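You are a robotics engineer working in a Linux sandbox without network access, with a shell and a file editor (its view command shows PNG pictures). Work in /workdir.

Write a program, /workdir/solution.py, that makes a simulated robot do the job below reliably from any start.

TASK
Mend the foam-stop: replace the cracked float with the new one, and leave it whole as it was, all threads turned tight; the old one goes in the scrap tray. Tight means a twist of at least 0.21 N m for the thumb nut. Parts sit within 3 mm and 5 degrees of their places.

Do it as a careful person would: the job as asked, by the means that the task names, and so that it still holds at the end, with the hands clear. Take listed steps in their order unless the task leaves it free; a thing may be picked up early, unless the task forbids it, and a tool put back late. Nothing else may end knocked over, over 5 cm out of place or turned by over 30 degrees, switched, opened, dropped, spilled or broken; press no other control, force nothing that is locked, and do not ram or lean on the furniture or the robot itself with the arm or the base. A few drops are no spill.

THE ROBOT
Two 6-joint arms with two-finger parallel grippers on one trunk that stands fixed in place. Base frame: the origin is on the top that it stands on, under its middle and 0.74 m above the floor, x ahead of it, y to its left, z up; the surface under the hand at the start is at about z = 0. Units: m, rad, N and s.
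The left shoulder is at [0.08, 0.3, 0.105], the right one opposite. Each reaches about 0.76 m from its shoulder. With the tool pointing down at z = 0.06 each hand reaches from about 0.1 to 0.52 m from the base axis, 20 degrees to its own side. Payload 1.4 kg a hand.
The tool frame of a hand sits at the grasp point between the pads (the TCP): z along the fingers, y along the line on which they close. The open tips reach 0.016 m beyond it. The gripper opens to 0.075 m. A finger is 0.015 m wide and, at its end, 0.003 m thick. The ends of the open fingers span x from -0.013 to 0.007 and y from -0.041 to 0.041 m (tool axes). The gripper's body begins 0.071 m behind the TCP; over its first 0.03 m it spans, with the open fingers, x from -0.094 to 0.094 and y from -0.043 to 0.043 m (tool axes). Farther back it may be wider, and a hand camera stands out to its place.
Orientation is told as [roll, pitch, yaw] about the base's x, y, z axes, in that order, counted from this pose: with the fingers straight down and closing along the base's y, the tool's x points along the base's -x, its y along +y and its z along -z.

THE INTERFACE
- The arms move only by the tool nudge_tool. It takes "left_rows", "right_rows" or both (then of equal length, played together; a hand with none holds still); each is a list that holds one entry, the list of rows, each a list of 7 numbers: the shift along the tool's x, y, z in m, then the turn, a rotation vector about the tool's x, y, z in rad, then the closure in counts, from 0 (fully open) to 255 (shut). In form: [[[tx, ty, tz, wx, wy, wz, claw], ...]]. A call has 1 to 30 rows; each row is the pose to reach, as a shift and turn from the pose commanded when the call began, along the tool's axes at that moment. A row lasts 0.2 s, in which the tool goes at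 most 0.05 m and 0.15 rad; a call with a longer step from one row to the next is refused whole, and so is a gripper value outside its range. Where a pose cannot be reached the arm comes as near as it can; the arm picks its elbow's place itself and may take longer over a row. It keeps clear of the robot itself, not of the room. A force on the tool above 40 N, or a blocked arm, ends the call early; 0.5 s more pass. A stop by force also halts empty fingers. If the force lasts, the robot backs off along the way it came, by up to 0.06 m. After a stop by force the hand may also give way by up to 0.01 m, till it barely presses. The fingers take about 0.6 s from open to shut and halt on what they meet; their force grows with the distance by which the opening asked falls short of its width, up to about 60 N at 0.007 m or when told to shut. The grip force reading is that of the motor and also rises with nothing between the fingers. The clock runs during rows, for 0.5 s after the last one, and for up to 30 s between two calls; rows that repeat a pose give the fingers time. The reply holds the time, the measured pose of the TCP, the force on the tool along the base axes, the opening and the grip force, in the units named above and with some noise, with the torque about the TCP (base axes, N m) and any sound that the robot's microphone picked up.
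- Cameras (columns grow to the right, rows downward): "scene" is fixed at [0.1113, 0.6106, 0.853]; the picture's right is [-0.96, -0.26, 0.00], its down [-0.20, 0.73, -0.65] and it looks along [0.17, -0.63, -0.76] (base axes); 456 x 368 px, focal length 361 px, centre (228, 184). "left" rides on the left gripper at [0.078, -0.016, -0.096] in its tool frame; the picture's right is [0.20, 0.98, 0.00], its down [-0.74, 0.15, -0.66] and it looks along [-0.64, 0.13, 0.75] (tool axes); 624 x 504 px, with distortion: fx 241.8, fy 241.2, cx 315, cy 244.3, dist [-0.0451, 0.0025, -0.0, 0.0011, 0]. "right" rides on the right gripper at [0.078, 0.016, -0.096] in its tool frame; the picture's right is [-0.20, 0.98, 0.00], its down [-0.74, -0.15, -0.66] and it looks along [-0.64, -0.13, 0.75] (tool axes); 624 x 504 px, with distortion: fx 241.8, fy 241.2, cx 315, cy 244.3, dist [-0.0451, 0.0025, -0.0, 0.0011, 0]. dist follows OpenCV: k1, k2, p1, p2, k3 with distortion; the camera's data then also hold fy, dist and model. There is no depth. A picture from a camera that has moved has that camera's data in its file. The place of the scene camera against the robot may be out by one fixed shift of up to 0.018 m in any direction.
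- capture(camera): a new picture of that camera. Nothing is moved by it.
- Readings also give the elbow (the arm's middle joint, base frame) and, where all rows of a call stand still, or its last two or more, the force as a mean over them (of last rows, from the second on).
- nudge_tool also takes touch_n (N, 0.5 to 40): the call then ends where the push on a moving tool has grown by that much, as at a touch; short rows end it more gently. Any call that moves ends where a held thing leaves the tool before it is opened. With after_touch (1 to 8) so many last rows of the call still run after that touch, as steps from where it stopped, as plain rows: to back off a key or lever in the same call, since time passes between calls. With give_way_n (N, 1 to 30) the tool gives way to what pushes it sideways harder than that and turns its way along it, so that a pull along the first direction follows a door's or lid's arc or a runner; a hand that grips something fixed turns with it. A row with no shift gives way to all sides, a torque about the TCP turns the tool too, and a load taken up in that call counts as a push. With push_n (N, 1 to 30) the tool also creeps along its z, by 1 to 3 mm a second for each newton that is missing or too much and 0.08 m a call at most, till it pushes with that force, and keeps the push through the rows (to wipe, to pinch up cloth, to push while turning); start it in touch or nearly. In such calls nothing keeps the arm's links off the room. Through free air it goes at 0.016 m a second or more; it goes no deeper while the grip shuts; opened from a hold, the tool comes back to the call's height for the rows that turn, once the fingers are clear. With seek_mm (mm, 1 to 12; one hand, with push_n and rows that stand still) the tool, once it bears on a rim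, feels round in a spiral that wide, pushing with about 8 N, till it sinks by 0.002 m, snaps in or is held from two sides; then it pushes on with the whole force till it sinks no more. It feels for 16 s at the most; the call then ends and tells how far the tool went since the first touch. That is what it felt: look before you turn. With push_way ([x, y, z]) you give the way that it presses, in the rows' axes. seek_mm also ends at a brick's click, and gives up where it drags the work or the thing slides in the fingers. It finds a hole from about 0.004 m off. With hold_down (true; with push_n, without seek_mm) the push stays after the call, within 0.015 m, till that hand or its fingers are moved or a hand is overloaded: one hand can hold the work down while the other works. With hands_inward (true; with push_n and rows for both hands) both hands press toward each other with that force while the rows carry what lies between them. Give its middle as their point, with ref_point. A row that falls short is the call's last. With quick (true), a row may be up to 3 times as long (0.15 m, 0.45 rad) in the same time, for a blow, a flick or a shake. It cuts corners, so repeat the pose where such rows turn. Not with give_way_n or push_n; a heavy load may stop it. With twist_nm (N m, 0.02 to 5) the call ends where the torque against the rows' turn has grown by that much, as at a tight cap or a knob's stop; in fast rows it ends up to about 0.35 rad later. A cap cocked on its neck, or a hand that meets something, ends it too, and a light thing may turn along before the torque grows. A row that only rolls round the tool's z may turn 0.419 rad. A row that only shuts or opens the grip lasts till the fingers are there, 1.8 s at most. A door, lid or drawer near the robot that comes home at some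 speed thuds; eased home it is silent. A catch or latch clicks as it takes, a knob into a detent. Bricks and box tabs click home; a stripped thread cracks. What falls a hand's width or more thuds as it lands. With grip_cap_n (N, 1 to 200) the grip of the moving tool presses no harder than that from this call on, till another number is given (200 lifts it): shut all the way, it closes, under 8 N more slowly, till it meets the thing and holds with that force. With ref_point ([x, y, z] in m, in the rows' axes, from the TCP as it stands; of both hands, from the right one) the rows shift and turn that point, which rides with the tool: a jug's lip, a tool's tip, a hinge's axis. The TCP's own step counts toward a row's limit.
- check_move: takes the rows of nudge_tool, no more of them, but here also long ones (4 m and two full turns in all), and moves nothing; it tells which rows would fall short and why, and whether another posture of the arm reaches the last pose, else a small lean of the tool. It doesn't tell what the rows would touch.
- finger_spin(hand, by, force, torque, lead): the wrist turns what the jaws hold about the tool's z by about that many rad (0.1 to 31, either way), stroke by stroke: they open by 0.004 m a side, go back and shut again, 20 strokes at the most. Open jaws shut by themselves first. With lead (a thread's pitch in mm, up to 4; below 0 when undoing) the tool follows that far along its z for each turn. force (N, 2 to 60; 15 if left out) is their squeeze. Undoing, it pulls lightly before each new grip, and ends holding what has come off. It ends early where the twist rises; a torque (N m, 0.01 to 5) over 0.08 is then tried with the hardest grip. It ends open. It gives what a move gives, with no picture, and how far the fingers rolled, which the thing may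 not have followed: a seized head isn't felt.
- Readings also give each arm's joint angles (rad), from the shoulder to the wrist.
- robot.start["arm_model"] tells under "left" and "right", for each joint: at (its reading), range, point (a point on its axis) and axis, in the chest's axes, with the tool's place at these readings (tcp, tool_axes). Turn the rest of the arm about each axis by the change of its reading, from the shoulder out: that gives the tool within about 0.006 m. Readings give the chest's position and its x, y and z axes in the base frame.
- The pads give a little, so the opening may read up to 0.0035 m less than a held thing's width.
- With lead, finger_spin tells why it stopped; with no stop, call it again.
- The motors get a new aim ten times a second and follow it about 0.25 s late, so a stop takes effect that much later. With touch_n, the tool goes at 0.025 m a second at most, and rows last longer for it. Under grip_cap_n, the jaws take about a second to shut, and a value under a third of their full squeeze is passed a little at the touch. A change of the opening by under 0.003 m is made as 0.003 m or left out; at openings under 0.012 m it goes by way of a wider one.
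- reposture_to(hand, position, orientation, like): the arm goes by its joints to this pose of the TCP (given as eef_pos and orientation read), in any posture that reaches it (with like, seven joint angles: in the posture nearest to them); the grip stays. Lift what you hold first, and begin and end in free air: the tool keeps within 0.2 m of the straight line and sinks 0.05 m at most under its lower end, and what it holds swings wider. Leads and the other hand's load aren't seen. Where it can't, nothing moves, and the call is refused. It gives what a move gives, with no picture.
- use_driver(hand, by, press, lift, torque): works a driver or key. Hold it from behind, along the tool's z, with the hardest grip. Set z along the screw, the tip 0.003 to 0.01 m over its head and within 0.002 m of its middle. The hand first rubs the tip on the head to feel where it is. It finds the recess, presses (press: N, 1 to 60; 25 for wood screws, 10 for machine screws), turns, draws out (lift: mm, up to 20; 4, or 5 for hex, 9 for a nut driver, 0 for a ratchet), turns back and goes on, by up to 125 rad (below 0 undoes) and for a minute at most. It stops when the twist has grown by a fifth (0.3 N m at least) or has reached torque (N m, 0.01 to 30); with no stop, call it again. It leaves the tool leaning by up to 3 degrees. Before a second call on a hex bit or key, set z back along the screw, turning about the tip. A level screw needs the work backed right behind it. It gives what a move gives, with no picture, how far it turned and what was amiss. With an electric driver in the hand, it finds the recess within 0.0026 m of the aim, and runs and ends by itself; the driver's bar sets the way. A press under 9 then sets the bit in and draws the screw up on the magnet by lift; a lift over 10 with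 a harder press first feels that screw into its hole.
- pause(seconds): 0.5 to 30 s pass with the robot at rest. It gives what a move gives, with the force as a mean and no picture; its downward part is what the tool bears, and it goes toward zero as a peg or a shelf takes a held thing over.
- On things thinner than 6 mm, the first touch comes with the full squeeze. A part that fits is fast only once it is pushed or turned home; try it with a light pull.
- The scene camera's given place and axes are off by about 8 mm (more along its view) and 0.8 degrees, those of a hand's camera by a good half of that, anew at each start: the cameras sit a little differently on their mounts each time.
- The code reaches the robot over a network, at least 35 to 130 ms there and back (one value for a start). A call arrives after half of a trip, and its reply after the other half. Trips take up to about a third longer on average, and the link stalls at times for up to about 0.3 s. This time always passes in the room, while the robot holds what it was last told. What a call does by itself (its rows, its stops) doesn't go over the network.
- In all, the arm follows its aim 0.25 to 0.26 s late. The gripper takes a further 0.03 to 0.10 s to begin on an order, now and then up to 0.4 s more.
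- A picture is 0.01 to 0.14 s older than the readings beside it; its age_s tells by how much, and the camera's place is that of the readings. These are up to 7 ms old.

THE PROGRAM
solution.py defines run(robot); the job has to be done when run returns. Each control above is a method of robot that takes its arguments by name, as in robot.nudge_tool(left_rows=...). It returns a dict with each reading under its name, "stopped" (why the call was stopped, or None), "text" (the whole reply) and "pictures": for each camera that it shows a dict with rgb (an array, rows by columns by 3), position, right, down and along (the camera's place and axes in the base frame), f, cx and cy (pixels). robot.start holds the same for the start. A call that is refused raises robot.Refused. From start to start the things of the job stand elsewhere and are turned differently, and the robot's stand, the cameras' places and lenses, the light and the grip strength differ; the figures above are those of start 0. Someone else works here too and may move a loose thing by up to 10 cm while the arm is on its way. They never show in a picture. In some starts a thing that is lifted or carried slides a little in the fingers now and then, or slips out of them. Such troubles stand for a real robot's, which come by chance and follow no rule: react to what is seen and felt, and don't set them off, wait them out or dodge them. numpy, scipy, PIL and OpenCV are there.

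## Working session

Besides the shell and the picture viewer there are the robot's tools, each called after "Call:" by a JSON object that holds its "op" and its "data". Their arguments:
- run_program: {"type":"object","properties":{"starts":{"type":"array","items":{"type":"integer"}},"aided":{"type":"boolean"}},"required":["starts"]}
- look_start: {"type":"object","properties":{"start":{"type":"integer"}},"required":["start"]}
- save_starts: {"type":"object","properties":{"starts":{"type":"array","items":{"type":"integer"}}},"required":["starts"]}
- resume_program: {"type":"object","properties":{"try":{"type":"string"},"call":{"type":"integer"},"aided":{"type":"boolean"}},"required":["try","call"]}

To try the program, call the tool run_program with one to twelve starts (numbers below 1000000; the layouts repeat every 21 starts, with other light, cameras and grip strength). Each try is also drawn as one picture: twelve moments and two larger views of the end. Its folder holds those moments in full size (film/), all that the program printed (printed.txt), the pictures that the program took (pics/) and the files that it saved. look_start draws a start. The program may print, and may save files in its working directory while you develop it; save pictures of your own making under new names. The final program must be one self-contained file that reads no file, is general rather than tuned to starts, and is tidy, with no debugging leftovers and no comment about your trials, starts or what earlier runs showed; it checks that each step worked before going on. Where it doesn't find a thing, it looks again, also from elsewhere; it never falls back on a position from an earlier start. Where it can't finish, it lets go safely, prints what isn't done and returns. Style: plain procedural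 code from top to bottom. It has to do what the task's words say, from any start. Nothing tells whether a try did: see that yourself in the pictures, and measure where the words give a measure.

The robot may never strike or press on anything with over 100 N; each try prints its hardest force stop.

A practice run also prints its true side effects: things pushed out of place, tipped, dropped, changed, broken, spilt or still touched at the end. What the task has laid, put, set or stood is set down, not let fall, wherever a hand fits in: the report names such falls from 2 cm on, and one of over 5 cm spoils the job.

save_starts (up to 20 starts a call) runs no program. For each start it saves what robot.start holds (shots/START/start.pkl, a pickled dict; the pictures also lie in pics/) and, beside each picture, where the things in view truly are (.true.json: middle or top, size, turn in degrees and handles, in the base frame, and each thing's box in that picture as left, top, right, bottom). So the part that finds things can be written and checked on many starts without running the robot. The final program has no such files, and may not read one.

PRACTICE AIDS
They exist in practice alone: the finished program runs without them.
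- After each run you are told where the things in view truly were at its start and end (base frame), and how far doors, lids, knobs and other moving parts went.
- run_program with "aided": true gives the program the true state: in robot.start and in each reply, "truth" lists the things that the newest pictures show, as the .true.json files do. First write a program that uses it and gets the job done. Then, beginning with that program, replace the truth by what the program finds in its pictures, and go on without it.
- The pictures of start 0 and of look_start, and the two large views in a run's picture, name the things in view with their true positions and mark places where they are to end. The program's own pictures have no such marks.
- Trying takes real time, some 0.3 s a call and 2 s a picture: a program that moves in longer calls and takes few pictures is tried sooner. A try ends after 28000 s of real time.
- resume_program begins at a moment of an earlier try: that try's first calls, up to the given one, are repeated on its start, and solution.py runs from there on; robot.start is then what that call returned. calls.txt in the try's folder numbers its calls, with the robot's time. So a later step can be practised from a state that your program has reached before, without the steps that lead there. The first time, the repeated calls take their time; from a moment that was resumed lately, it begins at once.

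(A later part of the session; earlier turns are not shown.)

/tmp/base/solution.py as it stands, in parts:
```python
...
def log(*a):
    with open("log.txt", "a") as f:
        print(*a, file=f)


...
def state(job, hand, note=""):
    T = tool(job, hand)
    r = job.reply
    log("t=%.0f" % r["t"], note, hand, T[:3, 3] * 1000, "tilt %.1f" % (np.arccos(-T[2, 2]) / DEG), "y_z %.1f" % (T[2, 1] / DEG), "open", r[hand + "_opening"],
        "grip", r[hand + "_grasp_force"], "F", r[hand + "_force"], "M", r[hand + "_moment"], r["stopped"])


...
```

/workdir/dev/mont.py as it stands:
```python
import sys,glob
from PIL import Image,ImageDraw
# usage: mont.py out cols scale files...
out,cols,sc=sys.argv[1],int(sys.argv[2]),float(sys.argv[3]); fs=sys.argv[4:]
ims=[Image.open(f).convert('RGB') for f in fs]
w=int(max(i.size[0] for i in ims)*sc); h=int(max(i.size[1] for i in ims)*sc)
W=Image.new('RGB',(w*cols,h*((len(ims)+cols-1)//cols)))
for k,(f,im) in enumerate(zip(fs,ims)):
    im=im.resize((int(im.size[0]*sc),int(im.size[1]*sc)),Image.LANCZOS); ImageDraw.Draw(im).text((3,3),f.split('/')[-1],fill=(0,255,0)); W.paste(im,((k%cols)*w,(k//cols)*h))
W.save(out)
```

```bash
cd /workdir; cat dev/dbg.py; cat dev/build.py; python3 dev/mont.py /tmp/m.png 2 0.8 $(ls runs/065_start3039/pics/*_right.png | tail -1) $(ls runs/065_start3042/pics/*_right.png | tail -1)
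```

```text
import pickle
np.set_printoptions(precision=2, suppress=True, linewidth=200)
DBG = {"n": 0}


def log(*a):
    with open("log.txt", "a") as f:
        print(*a, file=f)


def dbg(view, fits, name):
    DBG["n"] += 1
    fits = fits if isinstance(fits, list) else [fits]
    im = cv2.resize(view["pic"]["rgb"], None, fx=2, fy=2, interpolation=cv2.INTER_CUBIC)
    for r in fits:
        if "dbg" in r:
            for u, g in zip(*r["dbg"][:2]):
                cv2.circle(im, tuple(int(round(v)) for v in u * 2 + 0.5), 1, (0, 255, 0) if g else (255, 0, 255), -1)
    cv2.imwrite("d%03d_%s.jpg" % (DBG["n"], name.replace(" ", "_")), im[..., ::-1])
    log("  fit", DBG["n"], name, [(round(float(r["share"]), 2), r["count"]) for r in fits if r])


def truth(job, *names):
    for t in job.reply.get("truth", []):
        if t["name"] in names and "centre" in t:
            log("     TRUE", t["name"], t["centre"], "yaw", t["yaw"], "tilt", t["tilt"])


def state(job, hand, note=""):
    T = tool(job, hand)
    r = job.reply
    log("t=%.0f" % r["t"], note, hand, T[:3, 3] * 1000, "tilt %.1f" % (np.arccos(-T[2, 2]) / DEG), "y_z %.1f" % (T[2, 1] / DEG), "open", r[hand + "_opening"],
        "grip", r[hand + "_grasp_force"], "F", r[hand + "_force"], "M", r[hand + "_moment"], r["stopped"])


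def extra(job):
    std = ("t:", "left_", "right_", "chest", "left joints", "right joints")
    log("     TEXT", [l for l in job.reply["text"].split("\n") if not l.startswith(std)])


def keep(job, name):
    pickle.dump({k: v for k, v in vars(job).items() if k not in ("robot", "reply", "pictures")}, open(name + ".pkl", "wb"))
    import resource
    log("KEPT", name, "t", job.reply["t"], "peak MB", resource.getrusage(resource.RUSAGE_SELF).ru_maxrss // 1024,


def restore(robot, path):
    job = SimpleNamespace(**pickle.load(open(path, "rb")))
    job.robot, job.pictures = robot, []
    job.reply = robot.pause(seconds=0.5)
    return job


def tr(job, part):
    truth(job, {"cover": "chamber cover", "chamber": "clear chamber", "old float": "cracked float"}.get(part.name, part.name))
FITS = []


def failed(job):
    import traceback
    log(traceback.format_exc())
    extra(job)
    keep(job, "failed")
    for c in ("scene", "right", "left"):
        r = job.robot.capture(camera=c)
        log(c, [(t["name"], t["centre"], t["tilt"]) for t in r.get("truth", []) if "centre" in t])


plain_look, WATCH = look, {}
def look(job, hand):
    view = plain_look(job, hand)
    for t in job.reply.get("truth", []):
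        if "centre" in t and t["name"].split()[0] in ("leaflet", "cup", "scrap"):
            if np.abs(np.array(WATCH.setdefault(t["name"], t["centre"])) - t["centre"]).max() > 0.0025:
                log("t=%.0f MOVED" % job.reply["t"], t["name"], WATCH[t["name"]], t["centre"])
                WATCH[t["name"]] = t["centre"]
    return view


def revive(robot, path):
    old = restore(robot, path)
    parts = new_parts()
    for p, q in zip(parts, old.parts):
        p.pose, p.mounted = q.pose, q.mounted
    old.parts = parts
    for k, v in dict(gripped=0.0, fell=None, unseen=None, failed=[], undone=0.0).items():
        if not hasattr(old, k):
            setattr(old, k, v)
    return old


logged_send = send
def send(job, hand, rows, **options):
    stopped = logged_send(job, hand, rows, **options)
    if stopped and "as was asked" not in stopped and "held thing" not in stopped and "torque" not in stopped and "twist" not in stopped:
        import traceback
        state(job, hand, "STOP in " + ">".join(f.name for f in traceback.extract_stack()[-9:-1]))
    return stopped
import sys,re
args=[a for a in sys.argv[1:] if a.endswith('.py')]; opts=[a for a in sys.argv[1:] if not a.endswith('.py')]
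out=open('/workdir/dev/p1_geom.py').read()
for f in ['p2_vis.py','p3_arm.py']+[a for a in args if a!='inject.py']:
    s=open('/workdir/dev/'+f).read(); out+=s.split('# ---- cut\n')[-1]
if 'final' in opts:
    out=''.join(l for l in out.splitlines(True) if not re.match(r'\s*((log|dbg|state|tr|truth|keep|extra|failed)\(|FITS\.|result\["dbg"\])',l))
else:
    out+='\n\n'+open('/workdir/dev/dbg.py').read()
    if 'inject.py' in args: out+='\n'+'\n'.join(opts)+'\n'+open('/workdir/dev/inject.py').read()
open('/workdir/solution.py','w').write(out); compile(out,'solution.py','exec')
```

View /tmp/m.png

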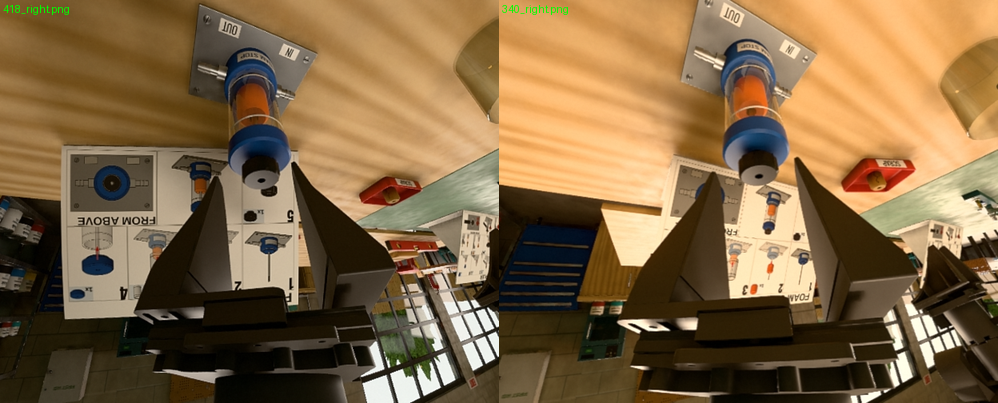

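```bash
cd /workdir/dev; python3 build.py p4_parts.py p5_job.py; cat >> /workdir/solution.py <<'E'


def yaws(job):
    return [(t["name"].split()[-1], t["yaw"], [round(1000 * c, 1) for c in t["centre"]]) for t in job.reply.get("truth", []) if "centre" in t and t["name"] in ("chamber cover", "thumb nut", "clear chamber")]


plain_roll = roll_to
def roll_to(job, G, roll, sink=0.0, **options):
    r = plain_roll(job, G, roll, sink, **options)
    state(job, "right", "ROLL %.1f" % roll)
    log("      YAW", yaws(job))
    return r


plain_release = release
def release(job, hand):
    name = job.held[hand][0].name
    plain_release(job, hand)
    log("      YAW after release of", name, yaws(job))
E
cp /workdir/dev/old/v065/final.py /workdir/dev/final_now.py
```

```text
(no output)
```

Call:
{"op": "run_program", "data": {"starts": [3042,3018], "aided": true}}

```text
start 3042: the program ran to its end; ended at 477 s after 300 calls; force stops 0; side effects: none; picture: runs/066_start3042/film.png
truly, at the start (base frame, m): new float middle [0.283, -0.309, 0.02], turned 85.0 degrees; clear chamber middle [0.245, -0.152, 0.087], turned -90.0 degrees; chamber cover middle [0.245, -0.152, 0.136], turned -90.0 degrees; thumb nut middle [0.245, -0.152, 0.158], turned -90.0 degrees; cracked float middle [0.245, -0.152, 0.07], turned -90.0 degrees; scrap tray top [0.326, 0.231, 0.004], turned -70.0 degrees; scrap tray middle [0.326, 0.231, 0.015], turned -70.0 degrees; leaflet middle [0.542, -0.001, 0.133], turned -92.0 degrees; cup of pale blue paint middle [0.105, 0.128, 0.045], turned -78.0 degrees
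truly, at the end (base frame, m): new float middle [0.245, -0.152, 0.07], turned 121.0 degrees; clear chamber middle [0.244, -0.152, 0.087], turned -81.0 degrees; chamber cover middle [0.245, -0.152, 0.136], turned -11.0 degrees; thumb nut middle [0.245, -0.152, 0.158], turned -90.0 degrees; cracked float middle [0.328, 0.234, 0.024], turned -36.0 degrees; scrap tray top [0.326, 0.231, 0.004], turned -70.0 degrees; scrap tray middle [0.326, 0.231, 0.015], turned -70.0 degrees; cup of pale blue paint middle [0.105, 0.128, 0.045], turned -78.0 degrees; leaflet middle [0.542, -0.001, 0.133], turned -92.0 degrees
The thumb nut took 6.5 turns and a twist of 0.38 N m.
The new float is in, the thumb nut is tight and the old float is in the scrap tray.

start 3018: the program ran to its end; ended at 487 s after 291 calls; force stops 0; side effects: none; picture: runs/066_start3018/film.png
truly, at the start (base frame, m): new float middle [0.331, -0.439, 0.02], turned 148.0 degrees; clear chamber middle [0.295, -0.152, 0.087], turned -90.0 degrees; chamber cover middle [0.295, -0.152, 0.136], turned -90.0 degrees; thumb nut middle [0.295, -0.152, 0.158], turned -90.0 degrees; scrap tray top [0.461, 0.326, 0.004], turned -86.0 degrees; scrap tray middle [0.461, 0.326, 0.015], turned -86.0 degrees; leaflet middle [0.544, -0.193, 0.133], turned -77.0 degrees; cup of pale blue paint middle [0.155, 0.128, 0.045], turned -78.0 degrees
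truly, at the end (base frame, m): new float middle [0.295, -0.153, 0.07], turned -151.0 degrees; clear chamber middle [0.295, -0.152, 0.087], turned -89.0 degrees; chamber cover middle [0.295, -0.153, 0.136], turned -61.0 degrees; thumb nut middle [0.295, -0.152, 0.158], turned -78.0 degrees; cracked float middle [0.465, 0.327, 0.024], turned -21.0 degrees; scrap tray top [0.461, 0.326, 0.004], turned -86.0 degrees; scrap tray middle [0.461, 0.326, 0.015], turned -86.0 degrees; cup of pale blue paint middle [0.155, 0.128, 0.045], turned -78.0 degrees; leaflet middle [0.544, -0.193, 0.133], turned -77.0 degrees
The thumb nut took 6.0 turns and a twist of 0.38 N m.
The new float is in, the thumb nut is tight and the old float is in the scrap tray.
```

```bash
cp /workdir/dev/old/v065/final.py /workdir/solution.py; cd /workdir/runs/066_start3042; grep -n "YAW after" log.txt | cut -c1-220; awk '/YAW after release of thumb nut/{n++} n>=2' log.txt | grep -A1 "ROLL" | grep -v "^--" | sed 's/right //; s/grip [0-9.]* //' | cut -c1-200 | head -70
```

```text
98:      YAW after release of thumb nut [('chamber', -90.0, [245.0, -152.0, 87.0]), ('cover', -90.0, [245.0, -152.0, 137.0]), ('nut', -149.0, [245.0, -152.0, 164.0])]
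115:      YAW after release of thumb nut [('chamber', -90.0, [245.0, -152.0, 87.0]), ('cover', -90.0, [245.0, -152.0, 137.0]), ('nut', -144.0, [192.0, -498.0, 10.0])]
128:      YAW after release of cover [('chamber', -90.0, [245.0, -152.0, 87.0]), ('cover', -159.0, [266.0, -417.0, 12.0]), ('nut', -144.0, [192.0, -498.0, 10.0])]
141:      YAW after release of chamber [('chamber', -141.0, [370.0, -366.0, 45.0]), ('cover', -159.0, [266.0, -417.0, 12.0]), ('nut', -144.0, [192.0, -498.0, 10.0])]
153:      YAW after release of old float [('chamber', -141.0, [370.0, -366.0, 45.0]), ('cover', -159.0, [266.0, -417.0, 12.0]), ('nut', -144.0, [192.0, -498.0, 10.0])]
174:      YAW after release of new float [('chamber', -141.0, [370.0, -366.0, 45.0]), ('cover', -159.0, [266.0, -417.0, 12.0]), ('nut', -144.0, [192.0, -498.0, 10.0])]
197:      YAW after release of chamber [('chamber', -90.0, [246.0, -153.0, 87.0]), ('cover', -159.0, [266.0, -417.0, 12.0]), ('nut', -144.0, [192.0, -498.0, 10.0])]
220:      YAW after release of cover [('chamber', -90.0, [246.0, -152.0, 87.0]), ('cover', -92.0, [245.0, -152.0, 137.0]), ('nut', -144.0, [192.0, -498.0, 10.0])]
243:      YAW after release of thumb nut [('chamber', -90.0, [246.0, -152.0, 87.0]), ('cover', -92.0, [245.0, -152.0, 137.0]), ('nut', -49.0, [245.0, -152.0, 164.0])]
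t=357 ROLL -1.9 [ 245.09 -144.92  173.64] tilt 2.5 y_z -2.5 open 0.0451 F [0.6, 0.7, 0.7] M [0.01, 0.0, 0.0] None
      YAW [('chamber', -90.0, [246.0, -152.0, 87.0]), ('cover', -92.0, [245.0, -152.0, 137.0]), ('nut', -49.0, [245.0, -152.0, 164.0])]
t=363 ROLL 1.9 [ 245.82 -153.51  165.82] tilt 1.3 y_z 1.3 open 0.0305 F [1.5, 4.2, -0.8] M [-0.11, -0.05, 0.04] None
      YAW [('chamber', -90.0, [246.0, -152.0, 87.0]), ('cover', -92.0, [245.0, -152.0, 137.0]), ('nut', 95.0, [245.0, -152.0, 163.0])]
t=366 ROLL -1.9 [ 244.88 -152.09  168.49] tilt 1.3 y_z -1.2 open 0.0445 F [1.1, 0.8, 0.7] M [0.03, 0.0, -0.02] None
      YAW [('chamber', -88.0, [245.0, -152.0, 87.0]), ('cover', -84.0, [244.0, -152.0, 137.0]), ('nut', 113.0, [245.0, -152.0, 163.0])]
t=371 ROLL 1.9 [ 245.22 -153.06  165.99] tilt 1.1 y_z 1.1 open 0.0314 F [-0.5, 2.6, 1.4] M [-0.03, -0.13, 0.07] None
      YAW [('chamber', -88.0, [245.0, -152.0, 87.0]), ('cover', -84.0, [244.0, -152.0, 137.0]), ('nut', -104.0, [245.0, -152.0, 163.0])]
t=375 ROLL -1.9 [ 244.93 -151.98  167.88] tilt 0.9 y_z -0.7 open 0.0442 F [0.6, 0.2, 0.4] M [-0.01, 0.01, -0.02] None
      YAW [('chamber', -85.0, [244.0, -152.0, 87.0]), ('cover', -71.0, [245.0, -152.0, 137.0]), ('nut', -87.0, [245.0, -152.0, 163.0])]
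t=380 ROLL 1.9 [ 245.56 -153.78  164.78] tilt 1.5 y_z 1.5 open 0.0311 F [0.3, 0.7, -0.8] M [0.01, -0.16, 0.04] None
      YAW [('chamber', -85.0, [244.0, -152.0, 87.0]), ('cover', -71.0, [245.0, -152.0, 137.0]), ('nut', 59.0, [245.0, -152.0, 162.0])]
t=383 ROLL -1.9 [ 244.13 -152.23  166.04] tilt 0.8 y_z -0.8 open 0.0442 F [0.6, 0.8, 0.8] M [0.01, 0.01, 0.01] None
      YAW [('chamber', -83.0, [244.0, -152.0, 87.0]), ('cover', -31.0, [245.0, -152.0, 137.0]), ('nut', 67.0, [245.0, -152.0, 162.0])]
t=390 ROLL 1.9 [ 245.74 -152.68  167.82] tilt 1.0 y_z 0.9 open 0.0308 F [-0.6, 1.5, 0.7] M [-0.02, 0.05, 0.0] None
      YAW [('chamber', -83.0, [244.0, -152.0, 87.0]), ('cover', -31.0, [245.0, -152.0, 137.0]), ('nut', -147.0, [245.0, -152.0, 162.0])]
t=394 ROLL -1.9 [ 247.96 -151.85  170.66] tilt 1.3 y_z -1.1 open 0.0437 F [-0.2, -0.1, -0.9] M [0.01, -0.02, -0.05] None
      YAW [('chamber', -83.0, [244.0, -152.0, 87.0]), ('cover', -31.0, [245.0, -152.0, 137.0]), ('nut', -132.0, [245.0, -152.0, 162.0])]
t=400 ROLL 1.9 [ 245.76 -153.71  166.52] tilt 1.1 y_z 1.1 open 0.0308 F [-1.0, 2.2, -0.1] M [0.01, -0.18, 0.08] None
      YAW [('chamber', -83.0, [244.0, -152.0, 87.0]), ('cover', -31.0, [245.0, -152.0, 137.0]), ('nut', 10.0, [245.0, -152.0, 161.0])]
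t=403 ROLL -1.9 [ 247.14 -150.43  168.44] tilt 1.2 y_z -1.1 open 0.044 F [-0.3, 0.6, 0.9] M [-0.01, -0.01, 0.02] None
      YAW [('chamber', -83.0, [244.0, -152.0, 87.0]), ('cover', -30.0, [245.0, -152.0, 137.0]), ('nut', 21.0, [245.0, -152.0, 161.0])]
t=410 ROLL 1.9 [ 245.51 -153.3   166.11] tilt 1.3 y_z 1.2 open 0.0311 F [1.3, 0.3, 0.6] M [-0.02, 0.04, 0.03] None
      YAW [('chamber', -83.0, [244.0, -152.0, 87.0]), ('cover', -30.0, [245.0, -152.0, 137.0]), ('nut', 163.0, [245.0, -152.0, 161.0])]
t=413 ROLL -1.9 [ 245.56 -152.04  168.55] tilt 1.3 y_z -1.2 open 0.0442 F [0.3, 1.4, 0.7] M [0.02, -0.01, 0.03] None
      YAW [('chamber', -83.0, [244.0, -152.0, 87.0]), ('cover', -30.0, [245.0, -152.0, 137.0]), ('nut', -177.0, [245.0, -152.0, 161.0])]
t=418 ROLL 1.9 [ 245.73 -152.97  166.71] tilt 1.2 y_z 1.2 open 0.0311 F [0.6, 2.3, 1.1] M [-0.14, 0.12, 0.04] None
      YAW [('chamber', -83.0, [244.0, -152.0, 87.0]), ('cover', -30.0, [245.0, -152.0, 137.0]), ('nut', -32.0, [245.0, -152.0, 160.0])]
t=421 ROLL -1.9 [ 245.4  -151.72  168.89] tilt 1.3 y_z -1.2 open 0.0442 F [1.0, 0.7, 1.2] M [0.04, 0.0, -0.03] None
      YAW [('chamber', -83.0, [244.0, -152.0, 87.0]), ('cover', -30.0, [245.0, -152.0, 137.0]), ('nut', -9.0, [245.0, -152.0, 160.0])]
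t=426 ROLL 1.9 [ 245.92 -153.11  166.25] tilt 1.3 y_z 1.3 open 0.0311 F [0.2, 2.1, 2.0] M [-0.06, -0.01, 0.04] None
      YAW [('chamber', -83.0, [244.0, -152.0, 87.0]), ('cover', -30.0, [245.0, -152.0, 137.0]), ('nut', 134.0, [245.0, -152.0, 159.0])]
t=430 ROLL -1.9 [ 245.93 -151.82  167.72] tilt 0.8 y_z -0.7 open 0.0442 F [-0.3, 1.6, 0.8] M [0.02, 0.03, 0.02] None
      YAW [('chamber', -82.0, [244.0, -152.0, 87.0]), ('cover', -26.0, [245.0, -152.0, 137.0]), ('nut', 157.0, [245.0, -152.0, 160.0])]
t=435 ROLL 1.9 [ 245.13 -152.42  165.26] tilt 0.9 y_z 0.8 open 0.0308 F [0.0, 2.3, 0.1] M [-0.16, 0.14, 0.01] None
      YAW [('chamber', -82.0, [244.0, -152.0, 87.0]), ('cover', -26.0, [245.0, -152.0, 137.0]), ('nut', -57.0, [245.0, -152.0, 159.0])]
t=438 ROLL -1.9 [ 245.47 -151.84  168.1 ] tilt 1.1 y_z -1.1 open 0.0437 F [0.4, 0.7, 0.1] M [-0.03, 0.0, -0.03] None
      YAW [('chamber', -82.0, [244.0, -152.0, 87.0]), ('cover', -21.0, [244.0, -152.0, 137.0]), ('nut', -41.0, [245.0, -152.0, 159.0])]
t=443 ROLL 1.9 [ 245.42 -153.42  165.08] tilt 1.3 y_z 1.2 open 0.0311 F [-1.6, 1.8, -0.3] M [-0.04, -0.1, 0.06] None
      YAW [('chamber', -82.0, [244.0, -152.0, 87.0]), ('cover', -21.0, [244.0, -152.0, 137.0]), ('nut', 102.0, [245.0, -152.0, 158.0])]
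t=447 ROLL -1.9 [ 245.54 -151.84  167.97] tilt 1.0 y_z -1.0 open 0.044 F [0.6, 1.1, 0.9] M [0.0, -0.02, -0.01] None
      YAW [('chamber', -81.0, [244.0, -152.0, 87.0]), ('cover', -11.0, [245.0, -152.0, 137.0]), ('nut', 122.0, [245.0, -152.0, 158.0])]
t=451 ROLL 1.9 [ 245.37 -151.95  165.44] tilt 1.5 y_z 1.3 open 0.0308 F [-0.9, 0.8, -1.7] M [-0.33, 0.23, -0.11] stopped in row 10 (right hand): the torque grew by the amount asked; the commanded pose
      YAW [('chamber', -81.0, [244.0, -152.0, 87.0]), ('cover', -11.0, [245.0, -152.0, 137.0]), ('nut', -48.0, [245.0, -152.0, 158.0])]
t=454 ROLL -0.8 [ 248.72 -147.09  166.63] tilt 1.9 y_z -1.2 open 0.0437 F [0.4, 0.8, 1.5] M [-0.01, 0.01, -0.04] None
      YAW [('chamber', -81.0, [244.0, -152.0, 87.0]), ('cover', -11.0, [245.0, -152.0, 137.0]), ('nut', -48.0, [245.0, -152.0, 158.0])]
```

```bash
cd /workdir/dev; cmp old/v065/final.py /workdir/solution.py && echo same
```

```text
same
```

Call:
{"op": "run_program", "data": {"starts": [3048,3049,3050,3051,3052,3053,3054,3055,3056,3057,3058,3059]}}

```text
start 3048: the program ran to its end; ended at 482 s after 315 calls; force stops 0; side effects: none; picture: runs/067_start3048/film.png
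truly, at the start (base frame, m): new float middle [0.208, -0.21, 0.02], turned 101.0 degrees; clear chamber middle [0.295, -0.152, 0.087], turned -90.0 degrees; chamber cover middle [0.295, -0.152, 0.136], turned -90.0 degrees; thumb nut middle [0.295, -0.152, 0.158], turned -90.0 degrees; cracked float middle [0.295, -0.152, 0.07], turned -90.0 degrees; scrap tray top [0.437, 0.336, 0.004], turned -76.0 degrees; scrap tray middle [0.437, 0.336, 0.015], turned -76.0 degrees; leaflet middle [0.546, -0.156, 0.133], turned -78.0 degrees; cup of pale blue paint middle [0.155, 0.128, 0.045], turned -78.0 degrees
truly, at the end (base frame, m): new float middle [0.295, -0.153, 0.07], turned 132.0 degrees; clear chamber middle [0.296, -0.152, 0.087], turned -90.0 degrees; chamber cover middle [0.296, -0.152, 0.136], turned -91.0 degrees; thumb nut middle [0.295, -0.152, 0.158], turned -76.0 degrees; cracked float middle [0.438, 0.338, 0.024], turned -21.0 degrees; scrap tray top [0.437, 0.336, 0.004], turned -76.0 degrees; scrap tray middle [0.437, 0.336, 0.015], turned -76.0 degrees; cup of pale blue paint middle [0.155, 0.128, 0.045], turned -78.0 degrees; leaflet middle [0.546, -0.156, 0.133], turned -78.0 degrees
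The thumb nut took 6.1 turns and a twist of 0.37 N m.
The new float is in, the thumb nut is tight and the old float is in the scrap tray.

start 3049: the program ran to its end; ended at 516 s after 319 calls; force stops 0; side effects: none; picture: runs/067_start3049/film.png
truly, at the start (base frame, m): new float middle [0.3, -0.364, 0.02], turned 73.0 degrees; clear chamber middle [0.295, -0.152, 0.087], turned -90.0 degrees; chamber cover middle [0.295, -0.152, 0.136], turned -90.0 degrees; thumb nut middle [0.295, -0.152, 0.158], turned -90.0 degrees; cracked float middle [0.295, -0.152, 0.07], turned -90.0 degrees; scrap tray top [0.354, 0.353, 0.004], turned -92.0 degrees; scrap tray middle [0.354, 0.353, 0.015], turned -92.0 degrees; leaflet middle [0.489, -0.011, 0.133], turned -84.0 degrees; cup of pale blue paint middle [0.155, 0.128, 0.045], turned -78.0 degrees
truly, at the end (base frame, m): new float middle [0.295, -0.153, 0.07], turned 120.0 degrees; clear chamber middle [0.296, -0.152, 0.087], turned -95.0 degrees; chamber cover middle [0.295, -0.152, 0.136], turned -90.0 degrees; thumb nut middle [0.295, -0.152, 0.158], turned -75.0 degrees; cracked float middle [0.359, 0.357, 0.024], turned -20.0 degrees; scrap tray top [0.354, 0.353, 0.004], turned -92.0 degrees; scrap tray middle [0.354, 0.353, 0.015], turned -92.0 degrees; cup of pale blue paint middle [0.155, 0.128, 0.045], turned -78.0 degrees; leaflet middle [0.489, -0.011, 0.133], turned -84.0 degrees
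The chamber has left the fingers.
The thumb nut took 6.1 turns and a twist of 0.37 N m.
The new float is in, the thumb nut is tight and the old float is in the scrap tray.

start 3050: the program ran to its end; ended at 487 s after 300 calls; force stops 0; side effects: none; picture: runs/067_start3050/film.png
truly, at the start (base frame, m): new float middle [0.282, -0.24, 0.02], turned 80.0 degrees; clear chamber middle [0.295, -0.102, 0.087], turned -90.0 degrees; chamber cover middle [0.295, -0.102, 0.136], turned -90.0 degrees; thumb nut middle [0.295, -0.102, 0.158], turned -90.0 degrees; cracked float middle [0.295, -0.102, 0.07], turned -90.0 degrees; scrap tray top [0.431, 0.332, 0.004], turned -93.0 degrees; scrap tray middle [0.431, 0.332, 0.015], turned -93.0 degrees; leaflet middle [0.573, -0.162, 0.133], turned -82.0 degrees; cup of pale blue paint middle [0.155, 0.178, 0.045], turned -78.0 degrees
truly, at the end (base frame, m): new float middle [0.296, -0.102, 0.07], turned 106.0 degrees; clear chamber middle [0.296, -0.102, 0.087], turned -91.0 degrees; chamber cover middle [0.295, -0.102, 0.136], turned -91.0 degrees; thumb nut middle [0.295, -0.102, 0.158], turned -68.0 degrees; cracked float middle [0.434, 0.337, 0.024], turned -22.0 degrees; scrap tray top [0.431, 0.332, 0.004], turned -93.0 degrees; scrap tray middle [0.431, 0.332, 0.015], turned -93.0 degrees; cup of pale blue paint middle [0.155, 0.178, 0.045], turned -78.0 degrees; leaflet middle [0.573, -0.162, 0.133], turned -82.0 degrees
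The thumb nut took 6.1 turns and a twist of 0.41 N m.
The new float is in, the thumb nut is tight and the old float is in the scrap tray.

start 3051: the program ran to its end; ended at 472 s after 294 calls; force stops 0; side effects: none; picture: runs/067_start3051/film.png
truly, at the start (base frame, m): new float middle [0.31, -0.034, 0.02], turned -97.0 degrees; clear chamber middle [0.295, -0.152, 0.087], turned -90.0 degrees; chamber cover middle [0.295, -0.152, 0.136], turned -90.0 degrees; thumb nut middle [0.295, -0.152, 0.158], turned -90.0 degrees; cracked float middle [0.295, -0.152, 0.07], turned -90.0 degrees; scrap tray top [0.425, 0.316, 0.004], turned -57.0 degrees; scrap tray middle [0.425, 0.316, 0.015], turned -57.0 degrees; leaflet middle [0.558, -0.14, 0.133], turned -100.0 degrees; cup of pale blue paint middle [0.155, 0.128, 0.045], turned -78.0 degrees
truly, at the end (base frame, m): new float middle [0.295, -0.153, 0.07], turned -98.0 degrees; clear chamber middle [0.294, -0.153, 0.087], turned -90.0 degrees; chamber cover middle [0.294, -0.152, 0.136], turned -90.0 degrees; thumb nut middle [0.295, -0.152, 0.158], turned -49.0 degrees; cracked float middle [0.422, 0.317, 0.024], turned -12.0 degrees; scrap tray top [0.425, 0.316, 0.004], turned -57.0 degrees; scrap tray middle [0.425, 0.316, 0.015], turned -57.0 degrees; cup of pale blue paint middle [0.155, 0.128, 0.045], turned -78.0 degrees; leaflet middle [0.558, -0.14, 0.133], turned -100.0 degrees
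The thumb nut has left the fingers.
The thumb nut took 6.0 turns and a twist of 0.37 N m.
The new float is in, the thumb nut is tight and the old float is in the scrap tray.

start 3052: the program ran to its end; ended at 511 s after 306 calls; force stops 0; side effects: none; picture: runs/067_start3052/film.png
truly, at the start (base frame, m): new float middle [0.163, -0.421, 0.02], turned -44.0 degrees; clear chamber middle [0.295, -0.152, 0.087], turned -90.0 degrees; chamber cover middle [0.295, -0.152, 0.136], turned -90.0 degrees; thumb nut middle [0.295, -0.152, 0.158], turned -90.0 degrees; cracked float middle [0.295, -0.152, 0.07], turned -90.0 degrees; scrap tray top [0.427, 0.248, 0.004], turned -110.0 degrees; scrap tray middle [0.427, 0.248, 0.015], turned -110.0 degrees; leaflet middle [0.561, -0.25, 0.133], turned -74.0 degrees; cup of pale blue paint middle [0.155, 0.128, 0.045], turned -78.0 degrees
truly, at the end (base frame, m): clear chamber middle [0.295, -0.151, 0.087], turned -89.0 degrees; chamber cover middle [0.295, -0.151, 0.136], turned -77.0 degrees; thumb nut middle [0.295, -0.152, 0.158], turned -82.0 degrees; cracked float middle [0.429, 0.249, 0.024], turned -35.0 degrees; scrap tray top [0.427, 0.248, 0.004], turned -110.0 degrees; scrap tray middle [0.427, 0.248, 0.015], turned -110.0 degrees; cup of pale blue paint middle [0.155, 0.128, 0.045], turned -78.0 degrees; leaflet middle [0.561, -0.25, 0.133], turned -74.0 degrees
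The thumb nut took 6.0 turns and a twist of 0.40 N m.
The new float is in, the thumb nut is tight and the old float is in the scrap tray.

start 3053: the program ran to its end; ended at 480 s after 300 calls; force stops 0; side effects: none; picture: runs/067_start3053/film.png
truly, at the start (base frame, m): new float middle [0.234, -0.341, 0.02], turned -135.0 degrees; clear chamber middle [0.295, -0.152, 0.087], turned -90.0 degrees; chamber cover middle [0.295, -0.152, 0.136], turned -90.0 degrees; thumb nut middle [0.295, -0.152, 0.158], turned -90.0 degrees; cracked float middle [0.295, -0.152, 0.07], turned -90.0 degrees; scrap tray top [0.417, 0.241, 0.004], turned -61.0 degrees; scrap tray middle [0.417, 0.241, 0.015], turned -61.0 degrees; leaflet middle [0.498, -0.121, 0.133], turned -75.0 degrees; cup of pale blue paint middle [0.155, 0.128, 0.045], turned -78.0 degrees
truly, at the end (base frame, m): new float middle [0.295, -0.152, 0.07], turned -65.0 degrees; clear chamber middle [0.295, -0.152, 0.087], turned -91.0 degrees; chamber cover middle [0.295, -0.152, 0.136], turned -95.0 degrees; thumb nut middle [0.295, -0.152, 0.158], turned -85.0 degrees; cracked float middle [0.418, 0.244, 0.024], turned -25.0 degrees; scrap tray top [0.418, 0.241, 0.004], turned -61.0 degrees; scrap tray middle [0.418, 0.241, 0.015], turned -61.0 degrees; cup of pale blue paint middle [0.155, 0.128, 0.045], turned -78.0 degrees; leaflet middle [0.498, -0.121, 0.133], turned -75.0 degrees
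The thumb nut took 6.1 turns and a twist of 0.39 N m.
The new float is in, the thumb nut is tight and the old float is in the scrap tray.

start 3054: the program ran to its end; ended at 479 s after 287 calls; force stops 0; side effects: none; picture: runs/067_start3054/film.png
truly, at the start (base frame, m): new float middle [0.219, -0.28, 0.02], turned -73.0 degrees; clear chamber middle [0.295, -0.152, 0.087], turned -90.0 degrees; chamber cover middle [0.295, -0.152, 0.136], turned -90.0 degrees; thumb nut middle [0.295, -0.152, 0.158], turned -90.0 degrees; cracked float middle [0.295, -0.152, 0.07], turned -90.0 degrees; scrap tray top [0.338, 0.245, 0.004], turned -70.0 degrees; scrap tray middle [0.338, 0.245, 0.015], turned -70.0 degrees; cup of pale blue paint middle [0.155, 0.128, 0.045], turned -78.0 degrees; leaflet middle [0.564, -0.004, 0.133], turned -90.0 degrees
truly, at the end (base frame, m): new float middle [0.295, -0.153, 0.07], turned -16.0 degrees; clear chamber middle [0.296, -0.151, 0.087], turned -90.0 degrees; chamber cover middle [0.295, -0.152, 0.136], turned -89.0 degrees; thumb nut middle [0.295, -0.152, 0.158], turned -77.0 degrees; cracked float middle [0.343, 0.244, 0.024], turned -38.0 degrees; scrap tray top [0.338, 0.245, 0.004], turned -70.0 degrees; scrap tray middle [0.338, 0.245, 0.015], turned -70.0 degrees; cup of pale blue paint middle [0.155, 0.128, 0.045], turned -78.0 degrees; leaflet middle [0.564, -0.004, 0.133], turned -90.0 degrees
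The thumb nut took 6.0 turns and a twist of 0.38 N m.
The new float is in, the thumb nut is tight and the old float is in the scrap tray.

start 3055: the program ran to its end; ended at 551 s after 350 calls; force stops 0; side effects: none; picture: runs/067_start3055/film.png
truly, at the start (base frame, m): new float middle [0.307, -0.311, 0.02], turned 169.0 degrees; clear chamber middle [0.245, -0.152, 0.087], turned -90.0 degrees; chamber cover middle [0.245, -0.152, 0.136], turned -90.0 degrees; thumb nut middle [0.245, -0.152, 0.158], turned -90.0 degrees; cracked float middle [0.245, -0.152, 0.07], turned -90.0 degrees; scrap tray top [0.36, 0.306, 0.004], turned -54.0 degrees; scrap tray middle [0.36, 0.306, 0.015], turned -54.0 degrees; leaflet middle [0.53, -0.052, 0.133], turned -94.0 degrees; cup of pale blue paint middle [0.105, 0.128, 0.045], turned -78.0 degrees
truly, at the end (base frame, m): new float middle [0.245, -0.152, 0.07], turned -153.0 degrees; clear chamber middle [0.245, -0.152, 0.087], turned -62.0 degrees; chamber cover middle [0.245, -0.151, 0.136], turned -91.0 degrees; thumb nut middle [0.245, -0.152, 0.158], turned -81.0 degrees; cracked float middle [0.364, 0.307, 0.024], turned -20.0 degrees; scrap tray top [0.36, 0.306, 0.004], turned -54.0 degrees; scrap tray middle [0.36, 0.306, 0.015], turned -54.0 degrees; cup of pale blue paint middle [0.105, 0.128, 0.045], turned -78.0 degrees; leaflet middle [0.53, -0.052, 0.133], turned -94.0 degrees
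The chamber has left the fingers.
The thumb nut has left the fingers.
The thumb nut took 6.1 turns and a twist of 0.36 N m.
The new float is in, the thumb nut is tight and the old float is in the scrap tray.

start 3056: the program ran to its end; ended at 497 s after 316 calls; force stops 0; side effects: none; picture: runs/067_start3056/film.png
truly, at the start (base frame, m): new float middle [0.259, -0.266, 0.02], turned 111.0 degrees; clear chamber middle [0.295, -0.152, 0.087], turned -90.0 degrees; chamber cover middle [0.295, -0.152, 0.136], turned -90.0 degrees; thumb nut middle [0.295, -0.152, 0.158], turned -90.0 degrees; cracked float middle [0.295, -0.152, 0.07], turned -90.0 degrees; scrap tray top [0.385, 0.231, 0.004], turned -109.0 degrees; scrap tray middle [0.385, 0.231, 0.015], turned -109.0 degrees; cup of pale blue paint middle [0.155, 0.128, 0.045], turned -78.0 degrees; leaflet middle [0.614, -0.012, 0.133], turned -92.0 degrees
truly, at the end (base frame, m): new float middle [0.295, -0.153, 0.07], turned 149.0 degrees; clear chamber middle [0.296, -0.152, 0.087], turned -90.0 degrees; chamber cover middle [0.295, -0.152, 0.136], turned -90.0 degrees; thumb nut middle [0.295, -0.152, 0.158], turned -56.0 degrees; cracked float middle [0.387, 0.233, 0.024], turned -39.0 degrees; scrap tray top [0.385, 0.231, 0.004], turned -109.0 degrees; scrap tray middle [0.385, 0.231, 0.015], turned -109.0 degrees; cup of pale blue paint middle [0.155, 0.128, 0.045], turned -78.0 degrees
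The thumb nut took 6.1 turns and a twist of 0.42 N m.
The new float is in, the thumb nut is tight and the old float is in the scrap tray.

start 3057: the program ran to its end; ended at 487 s after 307 calls; force stops 0; side effects: none; picture: runs/067_start3057/film.png
truly, at the start (base frame, m): new float middle [0.183, -0.192, 0.02], turned 146.0 degrees; clear chamber middle [0.295, -0.152, 0.087], turned -90.0 degrees; chamber cover middle [0.295, -0.152, 0.136], turned -90.0 degrees; thumb nut middle [0.295, -0.152, 0.158], turned -90.0 degrees; cracked float middle [0.295, -0.152, 0.07], turned -90.0 degrees; scrap tray top [0.366, 0.28, 0.004], turned -82.0 degrees; scrap tray middle [0.366, 0.28, 0.015], turned -82.0 degrees; leaflet middle [0.54, -0.194, 0.133], turned -94.0 degrees; cup of pale blue paint middle [0.155, 0.128, 0.045], turned -78.0 degrees
truly, at the end (base frame, m): new float middle [0.295, -0.153, 0.07], turned 167.0 degrees; clear chamber middle [0.295, -0.152, 0.087], turned -90.0 degrees; chamber cover middle [0.296, -0.152, 0.136], turned -90.0 degrees; thumb nut middle [0.295, -0.152, 0.158], turned -80.0 degrees; cracked float middle [0.367, 0.279, 0.024], turned -31.0 degrees; scrap tray top [0.366, 0.28, 0.004], turned -82.0 degrees; scrap tray middle [0.366, 0.28, 0.015], turned -82.0 degrees; cup of pale blue paint middle [0.155, 0.128, 0.045], turned -78.0 degrees; leaflet middle [0.54, -0.194, 0.133], turned -94.0 degrees
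The thumb nut took 6.1 turns and a twist of 0.38 N m.
The new float is in, the thumb nut is tight and the old float is in the scrap tray.

start 3058: the program ran to its end; ended at 506 s after 302 calls; force stops 0; side effects: none; picture: runs/067_start3058/film.png
truly, at the start (base frame, m): new float middle [0.19, -0.186, 0.02], turned 128.0 degrees; clear chamber middle [0.295, -0.152, 0.087], turned -90.0 degrees; chamber cover middle [0.295, -0.152, 0.136], turned -90.0 degrees; thumb nut middle [0.295, -0.152, 0.158], turned -90.0 degrees; cracked float middle [0.295, -0.152, 0.07], turned -90.0 degrees; scrap tray top [0.353, 0.297, 0.004], turned -88.0 degrees; scrap tray middle [0.353, 0.297, 0.015], turned -88.0 degrees; leaflet middle [0.486, -0.24, 0.133], turned -101.0 degrees; cup of pale blue paint middle [0.155, 0.128, 0.045], turned -78.0 degrees
truly, at the end (base frame, m): new float middle [0.295, -0.152, 0.07], turned 147.0 degrees; clear chamber middle [0.295, -0.152, 0.087], turned -91.0 degrees; chamber cover middle [0.296, -0.152, 0.136], turned -95.0 degrees; thumb nut middle [0.295, -0.152, 0.158], turned -79.0 degrees; cracked float middle [0.359, 0.298, 0.024], turned -28.0 degrees; scrap tray top [0.353, 0.297, 0.004], turned -88.0 degrees; scrap tray middle [0.353, 0.297, 0.015], turned -88.0 degrees; cup of pale blue paint middle [0.155, 0.128, 0.045], turned -78.0 degrees; leaflet middle [0.486, -0.24, 0.133], turned -101.0 degrees
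The thumb nut took 6.0 turns and a twist of 0.45 N m.
The new float is in, the thumb nut is tight and the old float is in the scrap tray.

start 3059: the program ran to its end; ended at 507 s after 300 calls; force stops 0; side effects: none; picture: runs/067_start3059/film.png
truly, at the start (base frame, m): new float middle [0.35, -0.215, 0.02], turned -96.0 degrees; clear chamber middle [0.295, -0.102, 0.087], turned -90.0 degrees; chamber cover middle [0.295, -0.102, 0.136], turned -90.0 degrees; thumb nut middle [0.295, -0.102, 0.158], turned -90.0 degrees; scrap tray top [0.36, 0.342, 0.004], turned -60.0 degrees; scrap tray middle [0.36, 0.342, 0.015], turned -60.0 degrees; cup of pale blue paint middle [0.155, 0.178, 0.045], turned -78.0 degrees; leaflet middle [0.612, -0.028, 0.133], turned -90.0 degrees
truly, at the end (base frame, m): clear chamber middle [0.295, -0.102, 0.087], turned -77.0 degrees; chamber cover middle [0.295, -0.102, 0.136], turned -91.0 degrees; thumb nut middle [0.295, -0.102, 0.158], turned -115.0 degrees; cracked float middle [0.367, 0.343, 0.024], turned -21.0 degrees; scrap tray top [0.36, 0.342, 0.004], turned -60.0 degrees; scrap tray middle [0.36, 0.342, 0.015], turned -60.0 degrees; cup of pale blue paint middle [0.155, 0.178, 0.045], turned -78.0 degrees
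The thumb nut took 6.2 turns and a twist of 0.40 N m.
The new float is in, the thumb nut is tight and the old float is in the scrap tray.
```

```bash
cd /workdir; python3 dev/mont.py /tmp/m.png 2 0.8 $(ls runs/067_start3052/pics/*_right.png | tail -1) $(ls runs/067_start3059/pics/*_right.png | tail -1); cmp dev/old/v065/final.py solution.py && echo same; cat runs/06[57]_start30*/printed.txt | grep -c "left the fingers"; grep -l "left the fingers" runs/06[57]_start30*/printed.txt | wc -l; cat runs/06[57]_start30*/printed.txt | grep -o "twist of [0-9.]*" | sort | sed -n '1p;$p'; ls -d runs/06[57]_start30* | wc -l
```

```text
same
9
6
twist of 0.36
twist of 0.54
24
```

View /tmp/m.png

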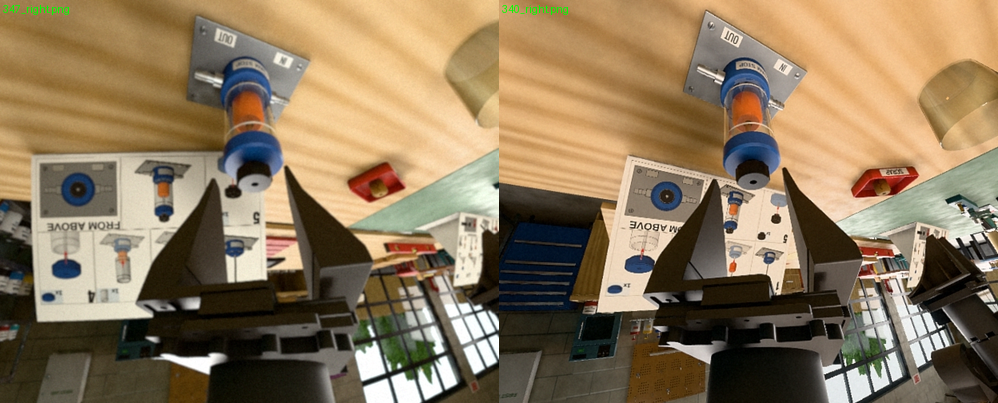

